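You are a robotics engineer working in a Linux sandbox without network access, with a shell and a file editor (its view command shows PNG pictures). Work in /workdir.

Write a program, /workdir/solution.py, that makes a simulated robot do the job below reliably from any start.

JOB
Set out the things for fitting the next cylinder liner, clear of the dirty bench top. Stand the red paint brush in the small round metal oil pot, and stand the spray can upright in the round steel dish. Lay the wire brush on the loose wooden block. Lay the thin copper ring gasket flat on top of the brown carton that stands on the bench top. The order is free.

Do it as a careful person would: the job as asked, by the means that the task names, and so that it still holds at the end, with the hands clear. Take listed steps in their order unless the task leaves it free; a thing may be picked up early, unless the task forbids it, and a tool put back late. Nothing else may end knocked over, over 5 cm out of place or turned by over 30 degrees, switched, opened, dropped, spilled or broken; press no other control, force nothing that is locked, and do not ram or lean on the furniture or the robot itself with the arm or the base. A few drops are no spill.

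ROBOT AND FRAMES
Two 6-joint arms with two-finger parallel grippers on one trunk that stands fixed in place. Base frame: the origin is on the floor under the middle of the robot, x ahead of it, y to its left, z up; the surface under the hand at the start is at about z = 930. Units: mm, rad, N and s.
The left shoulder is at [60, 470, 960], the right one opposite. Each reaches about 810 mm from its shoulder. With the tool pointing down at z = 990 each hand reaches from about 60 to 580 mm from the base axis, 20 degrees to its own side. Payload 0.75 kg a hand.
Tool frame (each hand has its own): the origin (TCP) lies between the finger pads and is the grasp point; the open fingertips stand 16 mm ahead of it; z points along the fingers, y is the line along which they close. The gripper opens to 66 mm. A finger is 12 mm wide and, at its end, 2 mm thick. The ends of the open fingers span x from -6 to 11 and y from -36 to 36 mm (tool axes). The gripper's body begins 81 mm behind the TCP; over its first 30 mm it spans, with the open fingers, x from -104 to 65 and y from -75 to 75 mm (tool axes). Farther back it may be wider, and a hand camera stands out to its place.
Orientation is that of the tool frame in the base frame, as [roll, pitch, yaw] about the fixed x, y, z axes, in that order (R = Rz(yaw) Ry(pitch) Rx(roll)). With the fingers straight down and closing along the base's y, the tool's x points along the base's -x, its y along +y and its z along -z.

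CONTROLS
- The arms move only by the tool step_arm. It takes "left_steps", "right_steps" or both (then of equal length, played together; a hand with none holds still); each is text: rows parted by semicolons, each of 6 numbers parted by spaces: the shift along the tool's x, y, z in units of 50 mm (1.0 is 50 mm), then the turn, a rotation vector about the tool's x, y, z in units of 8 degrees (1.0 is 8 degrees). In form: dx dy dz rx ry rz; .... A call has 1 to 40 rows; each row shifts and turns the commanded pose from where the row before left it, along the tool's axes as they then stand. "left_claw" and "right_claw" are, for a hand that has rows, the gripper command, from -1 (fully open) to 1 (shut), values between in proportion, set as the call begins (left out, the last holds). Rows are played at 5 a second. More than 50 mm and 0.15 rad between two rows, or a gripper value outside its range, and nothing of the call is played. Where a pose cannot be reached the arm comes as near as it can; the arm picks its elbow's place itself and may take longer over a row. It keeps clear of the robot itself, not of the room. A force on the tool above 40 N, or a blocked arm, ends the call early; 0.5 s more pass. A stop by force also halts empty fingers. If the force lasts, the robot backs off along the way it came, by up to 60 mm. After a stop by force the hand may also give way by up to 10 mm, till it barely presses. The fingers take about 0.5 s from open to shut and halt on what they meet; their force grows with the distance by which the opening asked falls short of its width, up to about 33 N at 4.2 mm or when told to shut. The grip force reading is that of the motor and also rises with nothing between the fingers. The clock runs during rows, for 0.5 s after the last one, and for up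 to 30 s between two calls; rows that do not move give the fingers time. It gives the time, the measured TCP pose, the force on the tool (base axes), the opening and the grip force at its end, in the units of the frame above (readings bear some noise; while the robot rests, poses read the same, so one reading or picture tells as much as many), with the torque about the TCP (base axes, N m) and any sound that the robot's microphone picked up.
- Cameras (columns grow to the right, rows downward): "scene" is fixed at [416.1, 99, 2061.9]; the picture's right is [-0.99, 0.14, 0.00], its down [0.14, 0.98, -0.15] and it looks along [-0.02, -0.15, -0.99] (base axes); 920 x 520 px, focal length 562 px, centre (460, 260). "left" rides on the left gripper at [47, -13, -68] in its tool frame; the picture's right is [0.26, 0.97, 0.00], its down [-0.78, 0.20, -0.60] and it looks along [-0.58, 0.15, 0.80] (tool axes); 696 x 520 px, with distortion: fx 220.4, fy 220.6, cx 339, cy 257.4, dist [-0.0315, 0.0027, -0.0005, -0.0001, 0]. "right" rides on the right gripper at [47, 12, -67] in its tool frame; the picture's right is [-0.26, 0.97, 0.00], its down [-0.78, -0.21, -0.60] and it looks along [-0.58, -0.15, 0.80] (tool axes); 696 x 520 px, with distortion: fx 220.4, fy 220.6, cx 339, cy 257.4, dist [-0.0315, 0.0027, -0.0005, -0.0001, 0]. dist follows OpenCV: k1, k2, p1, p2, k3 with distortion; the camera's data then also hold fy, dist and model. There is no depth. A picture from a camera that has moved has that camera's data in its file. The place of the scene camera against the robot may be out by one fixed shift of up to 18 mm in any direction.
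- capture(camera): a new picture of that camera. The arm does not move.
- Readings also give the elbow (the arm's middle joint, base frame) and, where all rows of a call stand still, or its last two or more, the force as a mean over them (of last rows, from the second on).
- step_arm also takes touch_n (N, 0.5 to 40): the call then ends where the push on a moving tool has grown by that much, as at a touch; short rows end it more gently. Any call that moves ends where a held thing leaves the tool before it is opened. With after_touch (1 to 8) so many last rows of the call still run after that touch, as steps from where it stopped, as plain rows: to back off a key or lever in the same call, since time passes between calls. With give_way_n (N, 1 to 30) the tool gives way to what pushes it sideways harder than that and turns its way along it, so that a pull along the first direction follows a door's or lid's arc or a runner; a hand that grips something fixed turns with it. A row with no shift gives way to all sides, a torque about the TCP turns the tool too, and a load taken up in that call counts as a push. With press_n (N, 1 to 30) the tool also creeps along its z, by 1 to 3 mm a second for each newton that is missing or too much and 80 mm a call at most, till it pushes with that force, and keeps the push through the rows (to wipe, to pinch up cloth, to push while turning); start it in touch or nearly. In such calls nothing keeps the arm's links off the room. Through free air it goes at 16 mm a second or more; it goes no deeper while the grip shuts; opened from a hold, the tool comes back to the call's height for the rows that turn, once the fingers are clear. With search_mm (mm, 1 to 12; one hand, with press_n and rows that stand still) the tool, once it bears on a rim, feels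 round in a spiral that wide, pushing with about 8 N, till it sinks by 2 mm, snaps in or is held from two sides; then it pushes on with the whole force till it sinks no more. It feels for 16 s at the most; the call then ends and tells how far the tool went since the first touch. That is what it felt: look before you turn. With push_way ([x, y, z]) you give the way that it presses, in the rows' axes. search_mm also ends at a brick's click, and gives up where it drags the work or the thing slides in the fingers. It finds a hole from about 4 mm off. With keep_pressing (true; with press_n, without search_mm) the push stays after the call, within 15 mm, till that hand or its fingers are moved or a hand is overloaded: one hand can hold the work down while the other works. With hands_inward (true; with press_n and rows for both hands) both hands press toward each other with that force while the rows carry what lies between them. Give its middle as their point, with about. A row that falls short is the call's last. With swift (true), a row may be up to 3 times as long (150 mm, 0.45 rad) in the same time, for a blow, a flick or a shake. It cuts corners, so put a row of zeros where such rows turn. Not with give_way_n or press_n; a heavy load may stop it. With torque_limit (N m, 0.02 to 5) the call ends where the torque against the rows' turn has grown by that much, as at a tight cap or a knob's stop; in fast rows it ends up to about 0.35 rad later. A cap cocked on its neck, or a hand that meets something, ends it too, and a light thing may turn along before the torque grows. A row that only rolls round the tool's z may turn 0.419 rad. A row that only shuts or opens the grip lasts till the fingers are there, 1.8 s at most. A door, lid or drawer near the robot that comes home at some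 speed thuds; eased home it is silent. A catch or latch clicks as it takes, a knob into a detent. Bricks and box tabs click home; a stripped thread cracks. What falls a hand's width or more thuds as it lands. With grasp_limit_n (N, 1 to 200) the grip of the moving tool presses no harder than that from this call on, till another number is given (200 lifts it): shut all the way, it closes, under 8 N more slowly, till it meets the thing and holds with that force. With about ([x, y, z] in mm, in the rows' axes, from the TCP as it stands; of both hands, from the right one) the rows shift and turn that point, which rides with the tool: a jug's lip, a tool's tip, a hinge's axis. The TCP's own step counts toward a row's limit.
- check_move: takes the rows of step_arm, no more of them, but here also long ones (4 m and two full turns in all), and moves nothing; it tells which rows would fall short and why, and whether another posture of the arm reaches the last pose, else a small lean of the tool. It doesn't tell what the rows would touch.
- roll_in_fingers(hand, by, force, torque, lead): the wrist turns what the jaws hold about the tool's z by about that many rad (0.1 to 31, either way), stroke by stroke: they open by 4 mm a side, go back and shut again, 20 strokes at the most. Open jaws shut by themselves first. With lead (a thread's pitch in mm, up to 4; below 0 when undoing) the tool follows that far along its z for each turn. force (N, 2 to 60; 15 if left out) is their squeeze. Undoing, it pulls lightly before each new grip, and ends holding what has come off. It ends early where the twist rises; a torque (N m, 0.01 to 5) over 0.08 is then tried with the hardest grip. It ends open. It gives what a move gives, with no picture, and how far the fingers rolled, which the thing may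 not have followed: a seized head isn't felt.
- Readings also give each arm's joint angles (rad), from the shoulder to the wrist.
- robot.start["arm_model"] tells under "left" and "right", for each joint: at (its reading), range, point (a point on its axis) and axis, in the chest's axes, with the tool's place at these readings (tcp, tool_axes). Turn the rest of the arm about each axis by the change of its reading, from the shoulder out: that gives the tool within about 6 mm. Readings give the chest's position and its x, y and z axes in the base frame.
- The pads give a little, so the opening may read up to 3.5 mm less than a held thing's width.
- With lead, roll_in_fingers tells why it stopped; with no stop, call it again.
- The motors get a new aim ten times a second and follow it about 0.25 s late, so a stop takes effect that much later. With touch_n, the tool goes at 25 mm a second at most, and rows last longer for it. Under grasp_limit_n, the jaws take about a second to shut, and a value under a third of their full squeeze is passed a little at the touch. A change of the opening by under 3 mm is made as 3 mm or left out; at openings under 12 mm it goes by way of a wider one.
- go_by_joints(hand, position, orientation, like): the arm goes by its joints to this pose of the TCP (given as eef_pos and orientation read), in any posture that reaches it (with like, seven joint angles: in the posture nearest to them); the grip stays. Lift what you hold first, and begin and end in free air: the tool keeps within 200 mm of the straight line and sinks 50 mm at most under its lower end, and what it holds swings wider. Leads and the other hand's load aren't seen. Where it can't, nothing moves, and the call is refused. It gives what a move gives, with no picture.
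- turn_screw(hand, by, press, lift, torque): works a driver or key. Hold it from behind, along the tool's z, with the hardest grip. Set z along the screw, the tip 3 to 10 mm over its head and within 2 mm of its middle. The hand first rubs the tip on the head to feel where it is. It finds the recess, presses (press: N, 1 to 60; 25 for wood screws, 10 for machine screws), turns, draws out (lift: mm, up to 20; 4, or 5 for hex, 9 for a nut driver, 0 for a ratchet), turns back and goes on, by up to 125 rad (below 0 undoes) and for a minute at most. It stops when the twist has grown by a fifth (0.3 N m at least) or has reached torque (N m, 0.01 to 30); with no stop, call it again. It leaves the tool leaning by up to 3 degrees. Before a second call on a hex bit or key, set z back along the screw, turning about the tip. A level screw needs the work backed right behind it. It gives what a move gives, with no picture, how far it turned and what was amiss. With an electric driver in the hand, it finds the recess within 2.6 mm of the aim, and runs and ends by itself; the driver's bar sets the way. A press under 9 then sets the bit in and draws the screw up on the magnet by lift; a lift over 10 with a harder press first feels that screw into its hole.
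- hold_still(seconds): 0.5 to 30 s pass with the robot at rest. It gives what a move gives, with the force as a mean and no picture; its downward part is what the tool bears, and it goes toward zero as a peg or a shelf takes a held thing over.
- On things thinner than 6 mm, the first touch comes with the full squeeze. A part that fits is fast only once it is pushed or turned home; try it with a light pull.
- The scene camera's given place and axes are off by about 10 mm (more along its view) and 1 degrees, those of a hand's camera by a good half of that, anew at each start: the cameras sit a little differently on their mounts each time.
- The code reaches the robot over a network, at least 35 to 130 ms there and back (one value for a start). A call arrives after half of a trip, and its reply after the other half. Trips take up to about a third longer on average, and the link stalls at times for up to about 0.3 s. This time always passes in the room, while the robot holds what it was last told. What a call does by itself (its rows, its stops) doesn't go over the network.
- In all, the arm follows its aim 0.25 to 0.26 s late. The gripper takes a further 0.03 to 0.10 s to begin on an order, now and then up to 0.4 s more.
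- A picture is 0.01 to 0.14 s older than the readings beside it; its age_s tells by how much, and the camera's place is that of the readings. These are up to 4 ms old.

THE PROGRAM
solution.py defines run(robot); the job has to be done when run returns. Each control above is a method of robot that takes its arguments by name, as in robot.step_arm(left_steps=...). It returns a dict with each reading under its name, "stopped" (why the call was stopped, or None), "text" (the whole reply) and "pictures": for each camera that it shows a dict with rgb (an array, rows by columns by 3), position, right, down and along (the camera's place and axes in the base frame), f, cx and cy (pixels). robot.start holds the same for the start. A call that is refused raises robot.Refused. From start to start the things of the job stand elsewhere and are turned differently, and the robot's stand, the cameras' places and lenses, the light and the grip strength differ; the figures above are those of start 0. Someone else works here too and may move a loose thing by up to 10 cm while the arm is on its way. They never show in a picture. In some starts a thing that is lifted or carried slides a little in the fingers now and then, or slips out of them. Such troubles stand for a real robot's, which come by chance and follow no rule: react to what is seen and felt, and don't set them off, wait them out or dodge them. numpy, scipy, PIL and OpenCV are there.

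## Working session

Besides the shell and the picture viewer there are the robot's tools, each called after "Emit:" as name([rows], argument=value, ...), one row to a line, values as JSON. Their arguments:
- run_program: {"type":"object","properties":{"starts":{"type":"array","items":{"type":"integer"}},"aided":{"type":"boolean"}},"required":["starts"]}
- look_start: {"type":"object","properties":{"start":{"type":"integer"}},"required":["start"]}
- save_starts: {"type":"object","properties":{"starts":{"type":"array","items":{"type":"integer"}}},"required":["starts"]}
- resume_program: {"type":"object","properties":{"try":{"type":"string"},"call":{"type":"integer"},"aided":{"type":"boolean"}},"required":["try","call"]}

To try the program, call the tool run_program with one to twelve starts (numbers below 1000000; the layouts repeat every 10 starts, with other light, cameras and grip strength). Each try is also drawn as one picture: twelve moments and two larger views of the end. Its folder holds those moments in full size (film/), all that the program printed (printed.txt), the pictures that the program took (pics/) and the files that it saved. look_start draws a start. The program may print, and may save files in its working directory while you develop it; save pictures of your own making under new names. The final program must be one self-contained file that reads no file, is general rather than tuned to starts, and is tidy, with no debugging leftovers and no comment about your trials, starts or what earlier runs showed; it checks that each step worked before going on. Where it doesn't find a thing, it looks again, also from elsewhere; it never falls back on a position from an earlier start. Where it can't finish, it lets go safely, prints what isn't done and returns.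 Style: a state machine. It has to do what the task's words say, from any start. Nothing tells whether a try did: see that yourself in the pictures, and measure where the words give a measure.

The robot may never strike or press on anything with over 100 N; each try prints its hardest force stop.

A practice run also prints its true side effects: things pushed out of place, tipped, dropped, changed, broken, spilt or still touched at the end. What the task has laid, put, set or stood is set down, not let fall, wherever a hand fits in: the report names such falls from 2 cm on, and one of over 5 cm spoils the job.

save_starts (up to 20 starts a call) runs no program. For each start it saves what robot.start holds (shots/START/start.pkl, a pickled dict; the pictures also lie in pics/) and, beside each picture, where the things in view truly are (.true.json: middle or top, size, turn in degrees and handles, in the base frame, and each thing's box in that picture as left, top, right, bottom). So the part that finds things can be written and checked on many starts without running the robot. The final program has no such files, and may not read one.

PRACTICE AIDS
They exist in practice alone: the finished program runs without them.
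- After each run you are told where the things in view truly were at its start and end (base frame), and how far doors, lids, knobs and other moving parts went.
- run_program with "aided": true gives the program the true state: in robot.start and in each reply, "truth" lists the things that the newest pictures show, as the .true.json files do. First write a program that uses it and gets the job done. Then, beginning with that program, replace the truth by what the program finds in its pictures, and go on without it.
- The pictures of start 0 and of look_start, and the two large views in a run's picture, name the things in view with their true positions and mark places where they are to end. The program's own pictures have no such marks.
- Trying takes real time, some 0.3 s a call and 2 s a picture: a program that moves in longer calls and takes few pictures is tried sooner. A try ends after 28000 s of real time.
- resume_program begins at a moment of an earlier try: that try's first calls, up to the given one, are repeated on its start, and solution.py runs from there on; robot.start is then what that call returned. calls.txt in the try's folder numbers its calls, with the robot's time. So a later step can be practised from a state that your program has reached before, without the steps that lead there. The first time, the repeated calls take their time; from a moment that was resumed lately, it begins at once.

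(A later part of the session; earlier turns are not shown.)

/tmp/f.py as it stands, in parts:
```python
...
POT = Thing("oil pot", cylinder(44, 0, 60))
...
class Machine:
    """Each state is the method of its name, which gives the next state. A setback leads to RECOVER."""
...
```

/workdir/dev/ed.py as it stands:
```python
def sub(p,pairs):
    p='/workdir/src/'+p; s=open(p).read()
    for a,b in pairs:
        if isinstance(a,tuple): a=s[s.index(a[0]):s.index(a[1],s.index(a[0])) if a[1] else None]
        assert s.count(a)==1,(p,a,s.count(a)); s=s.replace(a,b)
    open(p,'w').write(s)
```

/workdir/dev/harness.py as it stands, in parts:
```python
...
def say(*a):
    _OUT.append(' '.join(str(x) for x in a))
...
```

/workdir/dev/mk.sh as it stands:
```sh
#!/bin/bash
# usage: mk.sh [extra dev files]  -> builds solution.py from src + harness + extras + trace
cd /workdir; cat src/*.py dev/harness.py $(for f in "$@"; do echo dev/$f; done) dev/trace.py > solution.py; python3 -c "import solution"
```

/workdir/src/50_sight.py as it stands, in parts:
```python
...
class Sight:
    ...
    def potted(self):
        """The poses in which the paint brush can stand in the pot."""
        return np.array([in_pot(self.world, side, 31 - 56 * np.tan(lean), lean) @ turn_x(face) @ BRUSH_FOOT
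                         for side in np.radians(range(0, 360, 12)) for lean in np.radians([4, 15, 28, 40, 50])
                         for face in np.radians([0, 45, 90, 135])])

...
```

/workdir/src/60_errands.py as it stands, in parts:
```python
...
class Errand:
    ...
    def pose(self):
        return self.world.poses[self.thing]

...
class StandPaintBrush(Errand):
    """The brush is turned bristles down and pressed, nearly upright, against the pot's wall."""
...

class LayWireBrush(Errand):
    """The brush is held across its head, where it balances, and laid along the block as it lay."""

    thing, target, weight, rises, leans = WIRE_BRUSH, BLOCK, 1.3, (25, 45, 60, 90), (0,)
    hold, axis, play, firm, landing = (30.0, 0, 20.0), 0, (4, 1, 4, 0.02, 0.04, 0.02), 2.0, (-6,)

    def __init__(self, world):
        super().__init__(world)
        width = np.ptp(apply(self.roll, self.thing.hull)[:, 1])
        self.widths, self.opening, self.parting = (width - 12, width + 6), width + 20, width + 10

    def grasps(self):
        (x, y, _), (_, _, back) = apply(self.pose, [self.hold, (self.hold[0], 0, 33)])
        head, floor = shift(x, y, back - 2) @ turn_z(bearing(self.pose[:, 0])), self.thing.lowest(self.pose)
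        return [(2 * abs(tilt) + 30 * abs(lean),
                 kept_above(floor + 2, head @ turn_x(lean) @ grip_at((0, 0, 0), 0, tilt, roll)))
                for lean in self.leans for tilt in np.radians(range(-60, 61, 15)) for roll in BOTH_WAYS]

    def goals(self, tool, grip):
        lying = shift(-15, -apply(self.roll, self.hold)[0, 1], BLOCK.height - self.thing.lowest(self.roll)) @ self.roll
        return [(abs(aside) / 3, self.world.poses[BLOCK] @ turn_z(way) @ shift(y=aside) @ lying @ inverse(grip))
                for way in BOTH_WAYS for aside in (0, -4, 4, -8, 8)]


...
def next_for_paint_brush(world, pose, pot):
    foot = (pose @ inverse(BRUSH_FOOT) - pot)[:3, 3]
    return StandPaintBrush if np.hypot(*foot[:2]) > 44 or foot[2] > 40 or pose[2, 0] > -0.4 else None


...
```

```bash
cd /workdir && cat dev/harness.py; echo ------; cat dev/trace.py; tail -30 runs/032_start101/notes.txt | cut -c1-170; tail -8 runs/032_start101/calls.txt;  tail -8 runs/032_start103/calls.txt
```

```text
# ---- development harness (not part of the final program)
import pickle as _pickle, sys as _sys, traceback as _tb, time as _time
np.set_printoptions(precision=2, suppress=True, linewidth=220)
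class _Recorder:
    def __init__(s, robot):
        s._r = robot; s.Refused = robot.Refused; s.start = robot.start; s.log = [('start', {}, s._slim(robot.start))]; s.known = {}
        s._note(robot.start)
    def _slim(s, r):
        e = {k: v for k, v in r.items() if k not in ('pictures', 'text')}
        e['pictures'] = {c: dict(p) for c, p in r.get('pictures', {}).items()}
        return e
    def _note(s, r):
        for t in r.get('truth', []) or []: s.known[t['name']] = t
    def __getattr__(s, name):
        def call(**k):
            try: r = getattr(s._r, name)(**k)
            except s.Refused as e:
                s.log.append((name, k, {'refused': str(e)})); raise
            e = s._slim(r); e['mark'] = s.__dict__.get('mark'); s.log.append((name, k, e)); s._note(r); return r
        return call
_OUT = []
def say(*a):
    _OUT.append(' '.join(str(x) for x in a))
def _wrap(main):
    def run(robot):
        rec = _Recorder(robot); t0 = _time.process_time()
        try: main(rec)
        except Exception:
            say(_tb.format_exc()); print(_tb.format_exc()[-1200:])
        finally:
            say('cpu', _time.process_time() - t0)
            _pickle.dump(rec.log, open('log.pkl', 'wb')); open('notes.txt', 'w').write('\n'.join(_OUT) + '\n')
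    return run
------

import io as _io, os as _os, json as _json, glob as _glob, types as _types
_SNAPS={}; _BIG={}
_NAMES={'paint brush':PAINT_BRUSH,'oil pot':POT,'spray can':CAN,'steel parts dish':DISH,'wire brush':WIRE_BRUSH,'wooden block':BLOCK,'copper gasket':RING,'liner seals box':CARTON}
_TNAME={v:k for k,v in _NAMES.items()}
class _P(_pickle.Pickler):
    def persistent_id(s,o):
        if isinstance(o,_Recorder): return ('robot',)
        if isinstance(o,Thing): return ('thing',o.name)
        if isinstance(o,State): return ('state',o.name)
        if isinstance(o,type) and globals().get(o.__name__) is o and o.__module__==__name__: return ('class',o.__name__)
        if isinstance(o,np.ndarray) and o.size>100000:
            _BIG[id(o)]=o; return ('big',id(o))
class _U(_pickle.Unpickler):
    def persistent_load(s,k):
        if k[0]=='robot': return s.robot
        if k[0]=='big': return s.big[k[1]]
        if k[0]=='class': return globals()[k[1]]
        if k[0]=='state': return State[k[1]]
        return [t for t in list(globals().values()) if isinstance(t,Thing) and t.name==k[1]][0]
def _snap(m,name):
    b=_io.BytesIO(); _P(b).dump(m); _SNAPS[len(m.robot.log)-1+m.robot.base]=(name,b.getvalue(),dict(m.robot.known))
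def _desc(robot,th,P):
    c=apply(P,[0,0,(199 if th is CAN else th.height)/2])[0]; s='%s %s yaw %d tilt %d'%(th.name,c.round().astype(int).tolist(),np.degrees(bearing(P[:,0])),np.degrees(np.arccos(min(P[2,2],1))))
    t=robot.known.get(_TNAME[th])
    if t: s+='  ERR %s true yaw %s tilt %s z %s'%((c-t['centre']).round().astype(int).tolist(),t['yaw'],t['tilt'],t['foot_top_z'])
    return s
def _trace():
    def wrap_state(name):
        f=getattr(Machine,name)
        def g(self):
            say('==',name,len(self.robot.log)-1+self.robot.base,type(self.errand).__name__,self.arm.side if self.arm else '')
            self.robot.mark=(name,type(self.errand).__name__); _snap(self,name); t=_time.process_time()
            try:
                r=f(self)
                if name in('choose','carry') and self.plan: say('    plan cost %.1f'%self.plan.cost,'cpu %.1f'%(_time.process_time()-t))
                return r
            except Setback as e:
                say('!! SETBACK',name,e); raise
        setattr(Machine,name,g)
    for s in State:
        if hasattr(Machine,s.name.lower()): wrap_state(s.name.lower())
    play=Arm.play
    def p(a,stops,**k):
        try: return play(a,stops,**k)
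        finally:
            P=a.pose; T=a.forward(stops[-1]); a.robot.log[-1][2]['model']=dict(side=a.side,pose=P,goal=np.array(stops[-1]),aim=a.solve(a.aim),read=a.read_joints(),trend=a.trend.copy(),trim=a.trims.copy(),burden=a.burden,offsets=a.offsets.copy(),rows=len(stops))
            say('  ',len(a.robot.log)-1+a.robot.base,a.side[0],len(stops),'t',a.reading['time_s'],P[:3,3].round(1),'err',(P[:3,3]-T[:3,3]).round(1),np.degrees(to_vector(P@inverse(T))[3:]).round(1),'F',a.read('wrist_force'),'w',a.opening,a.read('grasp_force'),a.reading.get('stopped') or '',a.reading.get('sound',''))
    Arm.play=p
    find=Sight.find
    def f(s,thing,pictures,reach):
        last=s.world.poses.get(thing); before={t.name:p for t,p in s.world.poses.items()}; ok=find(s,thing,pictures,reach); P=s.world.poses.get(thing)
        m=s.merit(thing,pictures,P[None])[0] if P is not None else -1
        s.robot.log[-1][2].setdefault('finds',[]).append(dict(thing=thing.name,merit=m,pose=P,last=last,poses=before,edge=s.world.edge,scene=s.calibration.scene_pose(),ok=ok))
        if not ok: say('    find m %.2f moved 999'%m,thing.name,'NOT FOUND')
        elif len(pictures)>1 or last is None or thing.moved(last,P)>3 or m<0.1: say('    find m %.2f'%m,'moved %.0f'%(thing.moved(last,P) if last is not None else -1),_desc(s.robot,thing,P))
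        return ok
    Sight.find=f
    in_hand=Sight.in_hand
    def h(s,thing,arm,grip,spread):
        g=in_hand(s,thing,arm,grip,spread); s.robot.log[-1][2]['in_hand']=dict(thing=thing.name,before=grip,after=g,tool=arm.pose,poses={t.name:p for t,p in s.world.poses.items()})
        say('    in_hand expected',_desc(s.robot,thing,arm.pose@grip))
        if g is None: say('    in_hand GONE')
        elif g is not grip: say('    in_hand seen    ',_desc(s.robot,thing,arm.pose@g))
        return g
    Sight.in_hand=h
    add=Calibration.add
    def a(s,arm,view):
        r=add(s,arm,view)
        if not r: say('    sighting failed')
        return r
    Calibration.add=a
_trace()
def main(robot):
    robot.base=0
    if 'arm_model' not in robot.start or robot.start['time_s']>0:
        cfg=_json.load(open('/workdir/dev/resume.json')); snaps,big=_pickle.load(open(_glob.glob('/workdir/runs/'+cfg['run']+'*')[0]+'/snaps.pkl','rb'))
        name,data,known=snaps[cfg['call']]; u=_U(_io.BytesIO(data)); u.robot=robot; u.big=big; m=u.load(); robot.known.update(known); robot.base=cfg['call']
        go=(lambda: experiment(m)) if 'experiment' in globals() else (lambda: m.run(State[name.upper()]))
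    else:
        m=Machine(robot); go=m.run
    try: go()
    finally:
        _pickle.dump(dict(scene=m.calibration.scene_pose(),arms={a.side:(a.offsets,a.mount,a.lens) for a in m.arms}),open('cal.pkl','wb'))
        if _SNAPS: _pickle.dump((_SNAPS,_BIG),open('snaps.pkl','wb'))
run=_wrap(main)
== carry 165 StandPaintBrush right
    find m 0.18 moved 0 oil pot [614, -129, 960] yaw 0 tilt 0  ERR [-5, -4, 0] true yaw 107.0 tilt 0 z [930.0, 990.0]
   169 r 43 t 393.2 [ 586.4 -130.  1134.2] err [ 0.3 -0.9 -3. ] [-0.2  0.7  0.1] F [0.2, 1.4, 3.9] w 19.2 26.2  
    in_hand expected paint brush [599, -130, 1097] yaw -7 tilt 91  ERR [-7, -5, 0] true yaw -6.0 tilt 95 z [1008.0, 1185.0]
    in_hand seen     paint brush [602, -132, 1100] yaw -11 tilt 91  ERR [-4, -7, 3] true yaw -6.0 tilt 95 z [1008.0, 1185.0]
    find m 0.15 moved 2 oil pot [613, -130, 960] yaw 0 tilt 0  ERR [-6, -5, 0] true yaw 107.0 tilt 0 z [930.0, 990.0]
    plan cost 13.4 cpu 2.8
== set_down 173 StandPaintBrush right
   174 r 5 t 396.7 [ 579.  -128.7 1126. ] err [-1.4  0.3 -2.7] [-0.4  0.8 -0.1] F [3.1, 0.9, 5.6] w 19.2 26.9  
   175 r 5 t 398.3 [ 580.9 -130.1 1132.3] err [ 0.4 -1.   3.7] [ 0.3 -0.5  0.1] F [-12.0, -12.8, 1.1] w 19.2 26.5  
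   176 r 5 t 399.9 [ 581.2 -128.8 1126.9] err [ 0.7  0.3 -1.7] [-0.3  0.  -0.2] F [-1.0, -3.3, 3.8] w 19.2 25.8  
   177 r 10 t 402.6 [ 570.7 -130.7 1071.8] err [-0.5 -1.6  2.2] [ 0.  -0.3 -0.2] F [2.3, 2.5, 6.1] w 19.2 26.1  
   178 r 5 t 404.2 [ 571.9 -127.  1068.8] err [ 0.7  2.1 -0.9] [0.2 0.3 0.3] F [-11.7, -12.7, 2.6] w 19.2 26.0  
   179 r 5 t 405.8 [ 571.3 -128.8 1069.1] err [ 0.1  0.3 -0.6] [-0.2 -0.1  0.1] F [11.9, 13.1, -6.7] w 19.2 25.9  
    in_hand expected paint brush [588, -130, 1035] yaw -4 tilt 92  ERR [-4, -6, 2] true yaw -3.0 tilt 96 z [944.0, 1121.0]
    in_hand seen     paint brush [588, -130, 1035] yaw -4 tilt 92  ERR [-4, -6, 2] true yaw -3.0 tilt 96 z [944.0, 1121.0]
   182 r 11 t 409.6 [ 559.7 -130.1 1057.4] err [-0.5 -1.   3.8] [ 0.3 -0.4  0. ] F [-1.3, -2.0, 7.1] w 19.2 26.4  
== release 182 StandPaintBrush right
   183 r 3 t 411.1 [ 559.8 -129.1 1054.3] err [-0.5 -0.   0.6] [ 0.1 -0.   0.1] F [-0.5, -1.2, 4.5] w 40.0 0.1  
   184 r 8 t 413.4 [ 520.8 -129.8 1041. ] err [ 0.5 -0.6  0.5] [-0.1 -0.2 -0.2] F [11.2, 13.2, -7.7] w 40.0 0.0  
== survey 184 StandPaintBrush right
   185 r 39 t 422.2 [ 158.2 -687.6 1239.9] err [0.2 1.5 4.9] [-0.8 -0.6  0.2] F [2.2, -1.6, 3.8] w 40.0 0.0  
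    find m 0.06 moved 0 wooden block [599, 164, 950] yaw 179 tilt 0  ERR [-1, -6, 0] true yaw 0.0 tilt 0 z [930.0, 970.0]
    find m 0.08 moved 3 oil pot [609, -130, 960] yaw 0 tilt 0  ERR [-8, -5, 0] true yaw 107.0 tilt 0 z [930.0, 990.0]
    find m 0.08 moved 0 spray can [607, -282, 1044] yaw 159 tilt 0  ERR [-7, -5, 0] true yaw 19.0 tilt 0 z [944.0, 1143.0]
    find m 0.23 moved 71 paint brush [574, -134, 993] yaw 7 tilt 124  ERR [-9, -4, 1] true yaw 7.0 tilt 141 z [931.0, 1054.0]
== choose 186 NoneType right
    plan cost 13.4 cpu 0.0
== finish 186 NoneType right
cpu 94.426163233
179 405.8 s step_arm
180 405.9 s capture
181 406.2 s capture
182 409.6 s step_arm
183 411.1 s step_arm
184 413.4 s step_arm
185 422.2 s step_arm
186 422.4 s capture
185 402.2 s capture
186 402.4 s capture
187 406.1 s step_arm
188 408.4 s step_arm
189 411.2 s step_arm
190 419.8 s step_arm
191 423.0 s step_arm
192 423.1 s capture
```

```bash
cd /workdir && python3 - <<'EOF'
import sys; sys.path.insert(0,'dev')
from ed import sub
sub('60_errands.py',[
('''class LayWireBrush(Errand):''','''class RaisePaintBrush(StandPaintBrush):
    """A brush that has slid down to lean across the pot is raised again without leaving it."""

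    tries, needed, level, rises, halts, brushes = 3, False, True, (14,), (14,), (POT,)
    tilts = range(-45, 91, 15)

    def __init__(self, world):
        super().__init__(world)
        self.across = self.pose[:3, 1]

    def goals(self, tool, grip):
        return [(cost, goal) for cost, goal in super().goals(tool, grip) if (goal @ grip)[:3, 1] @ self.across > 0.7]


class LayWireBrush(Errand):'''),
('''    return StandPaintBrush if np.hypot(*foot[:2]) > 44 or foot[2] > 40 or pose[2, 0] > -0.4 else None
''','''    if np.hypot(*foot[:2]) > 44 or foot[2] > 40 or pose[2, 0] > -0.4:
        return StandPaintBrush
    return RaisePaintBrush if pose[2, 0] > -0.85 else None
''')])
sub('50_sight.py',[('for face in np.radians([0, 45, 90, 135])])','for face in np.radians([0, 90])])')])
EOF
dev/mk.sh; for s in 101 103; do grep -n "^==" runs/032_start$s/notes.txt | tail -5; done; echo '{"run":"032_start101","call":184}' > dev/resume.json; cat dev/r1.py | head -30
```

```text
217:== set_down 173 StandPaintBrush right
227:== release 182 StandPaintBrush right
230:== survey 184 StandPaintBrush right
236:== choose 186 NoneType right
238:== finish 186 NoneType right
219:== set_down 181 StandPaintBrush right
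226:== release 187 StandPaintBrush right
229:== survey 189 StandPaintBrush right
236:== choose 192 NoneType right
238:== finish 192 NoneType right
exec(open('/workdir/dev/off.py').read())
rows=[]
for spec in sys.argv[1:]:
    run,i,name,*push=spec.split(':'); R=Replay(run.replace('/','_start')); i=int(i); th=[t for t in THINGS if name in t.name][0]
    while not [f for f in R.L[i][2].get('finds',[]) if f['thing']==th.name]: i+=1
    pics=R.pics(i); f=[f for f in R.L[i][2]['finds'] if f['thing']==th.name][0]
    R.w.poses={BYNAME[k]:v for k,v in f['poses'].items()}; R.S.missing=[]
    if push: R.w.poses[th]=shift(float(push[0]),float(push[1]))@f['last']@turn_z(np.radians(float(push[2])))
    bo=R.S.refined
    def b(*a):
        r=bo(*a)
        for P in r: print('  %.2f'%R.S.merit(th,pics,P[None])[0],len(a[2]),R.desc(th,P)[len(th.name):].split('true')[0])
        return r
    R.S.refined=b; print(run,i)
    ok=R.S.find(th,pics,170 if len(pics)>1 else 450); P=R.w.poses.get(th,true_pose(R,th)); print(ok,R.desc(th,P)); T=true_pose(R,th); poses=[P,R.S.refine(th,pics,T,T,np.array([2,2,0,0,0,0.02]))]
    for n,Q in zip(('found','true'),poses): print(n,'%.2f'%R.S.merit(th,pics,Q[None])[0],[(np.round(p.edge_score(LOOKS[th],Q[None],1),2).ravel().tolist(),p.colour_score(LOOKS[th],Q[None]).round(2).tolist()) for p in pics])
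    rows.append(R.view(pics,th,poses[::-1],k=3,half=86))
rows=[[r[0]]+[cv2.resize(x,None,fx=1/3,fy=1/3,interpolation=cv2.INTER_AREA) for x in r[1:]] for r in rows]
one=[r[0] for r in rows if len(r)==1]; rows=[r for r in rows if len(r)>1]+[one[a:a+3] for a in range(0,len(one),3)]
show(rows)
```

Emit:
resume_program(try="032_start101", call=184, aided=true)

```text
start 101: the program ran to its end; ended at 509 s after 38 calls; force stops 0; side effects: none; picture: runs/034_start101/film.png
truly, at the start (base frame, mm): paint brush middle [429.0, -106.0, 937.0], turned 161.0 degrees; oil pot middle [619.0, -125.0, 960.0], turned 107.0 degrees; spray can middle [371.0, -293.0, 1029.0], turned -1.0 degrees; steel parts dish middle [617.0, -276.0, 951.0], turned -6.0 degrees; wire brush middle [593.0, 390.0, 950.0], turned 110.0 degrees; wooden block middle [600.0, 170.0, 950.0], turned 0.0 degrees; copper gasket middle [430.0, 50.0, 931.0], turned -90.0 degrees; liner seals box middle [640.0, 50.0, 965.0], turned -90.0 degrees; spray button middle [372.0, -294.0, 1138.0], slid to -0.0 (shut 0.0, open 4.0)
truly, at the end (base frame, mm): paint brush middle [584.0, -147.0, 1022.0], turned 39.0 degrees; oil pot middle [610.0, -127.0, 960.0], turned 110.0 degrees; spray can middle [614.0, -277.0, 1043.0], turned 19.0 degrees; steel parts dish middle [617.0, -276.0, 951.0], turned -6.0 degrees; wire brush middle [615.0, 177.0, 990.0], turned 180.0 degrees; wooden block middle [600.0, 170.0, 950.0], turned 0.0 degrees; copper gasket middle [633.0, 48.0, 1001.0], turned -94.0 degrees; liner seals box middle [640.0, 49.0, 965.0], turned -90.0 degrees; vice screw bar middle [230.0, -940.0, 976.0], turned to 0.0 degrees (shut 0.0, open 200.0); vice jaw middle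 [304.0, -940.0, 1000.0], slid to 0.0 (shut 0.0, open 80.0); rubber mallet middle [400.0, -700.0, 959.0], turned -90.0 degrees
truly, parts that move: spray button slides from 0 (shut) to 4 (open) mm: -0 at the start, -0 to -0 on the way, -0 at the end; vice screw bar turns from 0 (shut) to 200 (open) degrees: 0 at the start, 0 to 0 on the way, 0 at the end; vice jaw slides from 0 (shut) to 80 (open) mm: 0 at the start, 0 to 0 on the way, 0 at the end; spanner drawer slides from 0 (shut) to 340 (open) mm: 0 at the start, 0 to 0 on the way, 0 at the end; reel drum turns from 0 (shut) to 360 (open) degrees: -0 at the start, -0 to -0 on the way, -0 at the end
```

```bash
cd /workdir && cut -c1-190 runs/034_start101/notes.txt; echo '{"run":"032_start103","call":189}' > dev/resume.json
```

```text
== survey 184 StandPaintBrush right
   185 r 39 t 422.4 [ 158.5 -687.2 1238.9] err [0.5 1.9 3.9] [-0.8 -0.4  0.1] F [2.9, -3.9, 10.4] w 40.0 0.0  
    find m 0.07 moved 0 wooden block [599, 164, 950] yaw 179 tilt 0  ERR [-1, -6, 0] true yaw 0.0 tilt 0 z [930.0, 970.0]
    find m 0.09 moved 4 oil pot [609, -131, 960] yaw 0 tilt 0  ERR [-8, -6, 0] true yaw 107.0 tilt 0 z [930.0, 990.0]
    find m 0.09 moved 0 spray can [607, -282, 1044] yaw 159 tilt 0  ERR [-7, -5, 0] true yaw 19.0 tilt 0 z [944.0, 1143.0]
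    find m 0.21 moved 86 paint brush [579, -134, 996] yaw 9 tilt 0  ERR [-4, -5, 4] true yaw 7.0 tilt 141 z [931.0, 1054.0]
== choose 186 NoneType right
    plan cost 5.5 cpu 1.9
== approach 186 StandPaintBrush right
   187 r 27 t 434.4 [ 512.  -144.9 1072.2] err [0.7 0.2 2.7] [ 0.  -0.3  0.3] F [-12.8, -11.4, -5.0] w 44.0 0.1  
    find m 0.41 moved 61 paint brush [577, -133, 997] yaw 6 tilt 135  ERR [-6, -4, 5] true yaw 7.0 tilt 141 z [931.0, 1054.0]
   190 r 4 t 438.9 [ 512.7 -144.2 1072.6] err [1.3 0.9 3.1] [ 0.  -0.4  0.2] F [-9.1, -8.1, -2.6] w 44.0 0.0  
    find m 0.40 moved 2 paint brush [578, -132, 997] yaw 8 tilt 135  ERR [-5, -3, 5] true yaw 7.0 tilt 141 z [931.0, 1054.0]
== survey 192 StandPaintBrush right
   193 r 27 t 447.2 [ 158.2 -689.2 1236.1] err [ 0.2 -0.1  1.1] [ 0.  -0.1  0.1] F [3.4, -2.9, 2.2] w 44.0 0.1  
    find m 0.07 moved 0 wooden block [599, 164, 950] yaw 179 tilt 0  ERR [-1, -6, 0] true yaw 0.0 tilt 0 z [930.0, 970.0]
    find m 0.05 moved 3 oil pot [612, -131, 960] yaw 0 tilt 0  ERR [-5, -6, 0] true yaw 107.0 tilt 0 z [930.0, 990.0]
    find m 0.09 moved 0 spray can [607, -282, 1044] yaw 159 tilt 0  ERR [-7, -5, 0] true yaw 19.0 tilt 0 z [944.0, 1143.0]
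    find m 0.31 moved 6 paint brush [576, -134, 995] yaw 7 tilt 137  ERR [-7, -5, 3] true yaw 7.0 tilt 141 z [931.0, 1054.0]
== choose 194 NoneType right
    plan cost 20.3 cpu 0.6
== approach 194 RaisePaintBrush right
   195 r 40 t 460.4 [ 476.1 -136.1 1018.2] err [-1.5  2.6  1.1] [ 0.2 -0.2  0.5] F [2.0, 2.2, 6.6] w 44.0 0.0  
    find m 0.43 moved 2 paint brush [575, -135, 996] yaw 6 tilt 137  ERR [-8, -6, 4] true yaw 7.0 tilt 141 z [931.0, 1054.0]
== grasp 197 RaisePaintBrush right
   198 r 9 t 464.9 [ 526.1 -136.6 1022. ] err [0.9 1.3 1.5] [ 0.2 -0.2  0.4] F [-9.0, -11.1, 3.2] w 44.0 0.1  
   199 r 5 t 466.5 [ 524.9 -136.2 1020.8] err [-0.3  1.7  0.3] [-0.3 -0.2  0.4] F [0.7, 0.4, 5.9] w 44.0 0.1  
   200 r 5 t 468.2 [ 524.4 -138.1 1020.2] err [-0.8 -0.2 -0.3] [ 0.2  0.1 -0.2] F [1.4, 1.8, -0.5] w 44.0 0.1  
    find m 0.38 moved 0 paint brush [575, -135, 996] yaw 6 tilt 137  ERR [-8, -6, 4] true yaw 7.0 tilt 141 z [931.0, 1054.0]
   203 r 7 t 471.9 [ 547.  -136.4 1021.5] err [-0.2  1.6 -0.1] [-0.1  0.  -0.4] F [-10.5, -10.8, 3.7] w 44.0 0.1  
   204 r 5 t 473.5 [ 548.2 -136.2 1022.6] err [1.  1.8 1. ] [-0.1  0.   0.1] F [10.0, 13.8, -8.5] w 44.0 0.1  
   205 r 5 t 475.1 [ 547.6 -137.  1021.1] err [ 0.4  1.  -0.6] [0.2 0.  0.1] F [10.8, 13.0, -6.4] w 44.0 0.1  
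   206 r 3 t 476.4 [ 547.1 -137.3 1021.6] err [-0.   0.7 -0.1] [ 0.  -0.2  0.4] F [11.7, 13.9, -1.0] w 17.6 25.5  
== carry 206 RaisePaintBrush right
    find m -0.05 moved 0 oil pot [612, -131, 960] yaw 0 tilt 0  ERR [-5, -6, 0] true yaw 107.0 tilt 0 z [930.0, 990.0]
   210 r 61 t 490.8 [ 588.6 -144.4 1073.3] err [-0.7 -0.8 -1.1] [ 0.1  0.1 -0.5] F [-17.9, -11.8, -7.2] w 17.6 26.5  
    in_hand expected paint brush [590, -144, 1035] yaw 32 tilt 92  ERR [-5, -4, 4] true yaw 27.0 tilt 95 z [942.0, 1119.0]
    in_hand seen     paint brush [594, -144, 1032] yaw 17 tilt 95  ERR [-1, -4, 1] true yaw 27.0 tilt 95 z [942.0, 1119.0]
    find m 0.14 moved 1 oil pot [611, -131, 960] yaw 0 tilt 0  ERR [-6, -6, 0] true yaw 107.0 tilt 0 z [930.0, 990.0]
    plan cost 8.3 cpu 2.1
== set_down 214 RaisePaintBrush right
   215 r 5 t 494.3 [ 588.9 -144.6 1074.3] err [ 0.5 -0.6 -0.1] [ 0.1  0.3 -0.5] F [-4.8, -1.8, -0.6] w 17.6 26.2  
    in_hand expected paint brush [590, -144, 1036] yaw 34 tilt 92  ERR [-5, -4, 4] true yaw 27.0 tilt 95 z [944.0, 1121.0]
    in_hand seen     paint brush [591, -145, 1035] yaw 19 tilt 92  ERR [-4, -5, 3] true yaw 27.0 tilt 95 z [944.0, 1121.0]
   218 r 12 t 498.3 [ 580.  -149.1 1064.5] err [1.2 0.4 6.1] [ 0.5 -0.6 -0.1] F [11.9, 7.8, 10.8] w 17.6 25.8  
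== release 218 RaisePaintBrush right
   219 r 3 t 499.8 [ 578.4 -149.5 1061.6] err [-0.4 -0.1  3.2] [ 0.1 -0.1 -0. ] F [3.2, 1.7, 3.6] w 39.6 0.1  
   220 r 11 t 502.6 [ 534.2 -173.7 1106.6] err [0.1 1.8 1.2] [ 0.1 -0.4  0.3] F [16.7, 10.7, 3.4] w 39.6 0.1  
== survey 220 RaisePaintBrush right
   221 r 25 t 508.4 [ 158.3 -688.7 1238.9] err [0.3 0.4 3.9] [-0.3 -0.3  0. ] F [0.4, -1.3, -3.6] w 39.6 0.0  
    find m 0.07 moved 0 wooden block [599, 164, 950] yaw 179 tilt 0  ERR [-1, -6, 0] true yaw 0.0 tilt 0 z [930.0, 970.0]
    find m 0.18 moved 8 oil pot [603, -133, 960] yaw 0 tilt 0  ERR [-7, -6, 0] true yaw 110.0 tilt 0 z [930.0, 990.0]
    find m 0.09 moved 0 spray can [607, -282, 1044] yaw 159 tilt 0  ERR [-7, -5, 0] true yaw 19.0 tilt 0 z [944.0, 1143.0]
    find m 0.18 moved 15 paint brush [578, -144, 1023] yaw 67 tilt 98  ERR [-6, 3, 1] true yaw 39.0 tilt 96 z [934.0, 1110.0]
== choose 222 NoneType right
    plan cost 8.3 cpu 0.0
== finish 222 NoneType right
cpu 24.994285996
```

Emit:
resume_program(try="032_start103", call=189, aided=true)

```text
start 103: the program ran to its end; ended at 491 s after 31 calls; force stops 0; side effects: none; picture: runs/035_start103/film.png
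truly, at the start (base frame, mm): paint brush middle [290.0, -91.0, 937.0], turned 107.0 degrees; oil pot middle [476.0, -23.0, 960.0], turned -61.0 degrees; spray can middle [351.0, -263.0, 1029.0], turned 143.0 degrees; steel parts dish middle [564.0, -197.0, 951.0], turned 2.0 degrees; wire brush middle [446.0, 498.0, 950.0], turned -34.0 degrees; wooden block middle [508.0, 351.0, 950.0], turned -7.0 degrees; copper gasket middle [309.0, 154.0, 931.0], turned 10.0 degrees; liner seals box middle [540.0, 150.0, 965.0], turned -90.0 degrees; spray button middle [351.0, -262.0, 1138.0], slid to -0.0 (shut 0.0, open 4.0); rubber mallet middle [300.0, -600.0, 959.0], turned -90.0 degrees; head nut middle [506.0, -464.0, 940.0], turned -39.0 degrees; head nut middle [500.0, -416.0, 940.0], turned -56.0 degrees; head nut middle [506.0, -368.0, 940.0], turned -73.0 degrees; exhaust valve middle [575.0, -420.0, 1024.0], turned -90.0 degrees; head nut middle [500.0, -320.0, 940.0], turned -90.0 degrees; inlet valve middle [575.0, -330.0, 1024.0], turned -90.0 degrees
truly, at the end (base frame, mm): paint brush middle [448.0, -36.0, 1022.0], turned 23.0 degrees; oil pot middle [479.0, -24.0, 960.0], turned -64.0 degrees; spray can middle [562.0, -193.0, 1043.0], turned -180.0 degrees; steel parts dish middle [564.0, -197.0, 951.0], turned 2.0 degrees; wire brush middle [494.0, 352.0, 990.0], turned -7.0 degrees; wooden block middle [508.0, 351.0, 950.0], turned -7.0 degrees; copper gasket middle [538.0, 150.0, 1001.0], turned 12.0 degrees; liner seals box middle [540.0, 150.0, 965.0], turned -90.0 degrees; vice jaw middle [205.0, -840.0, 1000.0], slid to 0.0 (shut 0.0, open 80.0); vice screw bar middle [130.0, -840.0, 976.0], turned to 0.0 degrees (shut 0.0, open 200.0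); rubber mallet middle [300.0, -600.0, 959.0], turned -90.0 degrees
truly, parts that move: spray button slides from 0 (shut) to 4 (open) mm: -0 at the start, -0 to -0 on the way, -0 at the end; vice jaw slides from 0 (shut) to 80 (open) mm: 0 at the start, 0 to 0 on the way, 0 at the end; vice screw bar turns from 0 (shut) to 200 (open) degrees: 0 at the start, 0 to 0 on the way, 0 at the end; spanner drawer slides from 0 (shut) to 340 (open) mm: 0 at the start, 0 to 0 on the way, 0 at the end; reel drum turns from 0 (shut) to 360 (open) degrees: -0 at the start, -0 to -0 on the way, -0 at the end
```

```bash
cd /workdir && grep -E "^==|find m .*paint|in_hand" runs/035_start103/notes.txt | cut -c1-170; cat > dev/lean.py <<'EOF'

RaisePaintBrush.FOOT, RaisePaintBrush.LEAN = StandPaintBrush.FOOT, StandPaintBrush.LEAN
_init = Machine.__init__
def _init2(self, robot):
    _init(self, robot)
    k = int(np.asarray(robot.start['pictures']['scene']['rgb'], np.int64).sum()) % 2
    StandPaintBrush.FOOT, StandPaintBrush.LEAN = [(8.0, np.radians(19)), (20.0, np.radians(-12))][k]
    say('forced', k)
Machine.__init__ = _init2
EOF
dev/mk.sh lean.py
```

```text
== survey 189 StandPaintBrush right
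    find m 0.31 moved 128 paint brush [453, -39, 992] yaw 31 tilt 139  ERR [1, -2, 0] true yaw 31.0 tilt 141 z [931.0, 1054.0]
== choose 192 NoneType right
== approach 192 RaisePaintBrush right
    find m 0.42 moved 3 paint brush [452, -38, 993] yaw 31 tilt 138  ERR [0, -1, 1] true yaw 31.0 tilt 141 z [931.0, 1054.0]
== grasp 196 RaisePaintBrush right
    find m 0.29 moved 0 paint brush [452, -38, 993] yaw 31 tilt 138  ERR [0, -1, 1] true yaw 31.0 tilt 141 z [931.0, 1054.0]
== carry 202 RaisePaintBrush right
    in_hand expected paint brush [457, -35, 1033] yaw 37 tilt 92  ERR [2, -2, 1] true yaw 31.0 tilt 94 z [944.0, 1120.0]
    in_hand seen     paint brush [457, -35, 1033] yaw 37 tilt 92  ERR [2, -2, 1] true yaw 31.0 tilt 94 z [944.0, 1120.0]
== set_down 210 RaisePaintBrush right
    in_hand expected paint brush [462, -34, 1034] yaw 23 tilt 92  ERR [2, -3, 1] true yaw 23.0 tilt 94 z [944.0, 1121.0]
    in_hand seen     paint brush [462, -34, 1034] yaw 23 tilt 92  ERR [2, -3, 1] true yaw 23.0 tilt 94 z [944.0, 1121.0]
== release 216 RaisePaintBrush right
== survey 218 RaisePaintBrush right
    find m 0.19 moved 9 paint brush [454, -36, 1022] yaw 42 tilt 96  ERR [6, 0, 0] true yaw 23.0 tilt 96 z [934.0, 1110.0]
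== choose 220 NoneType right
== finish 220 NoneType right
```

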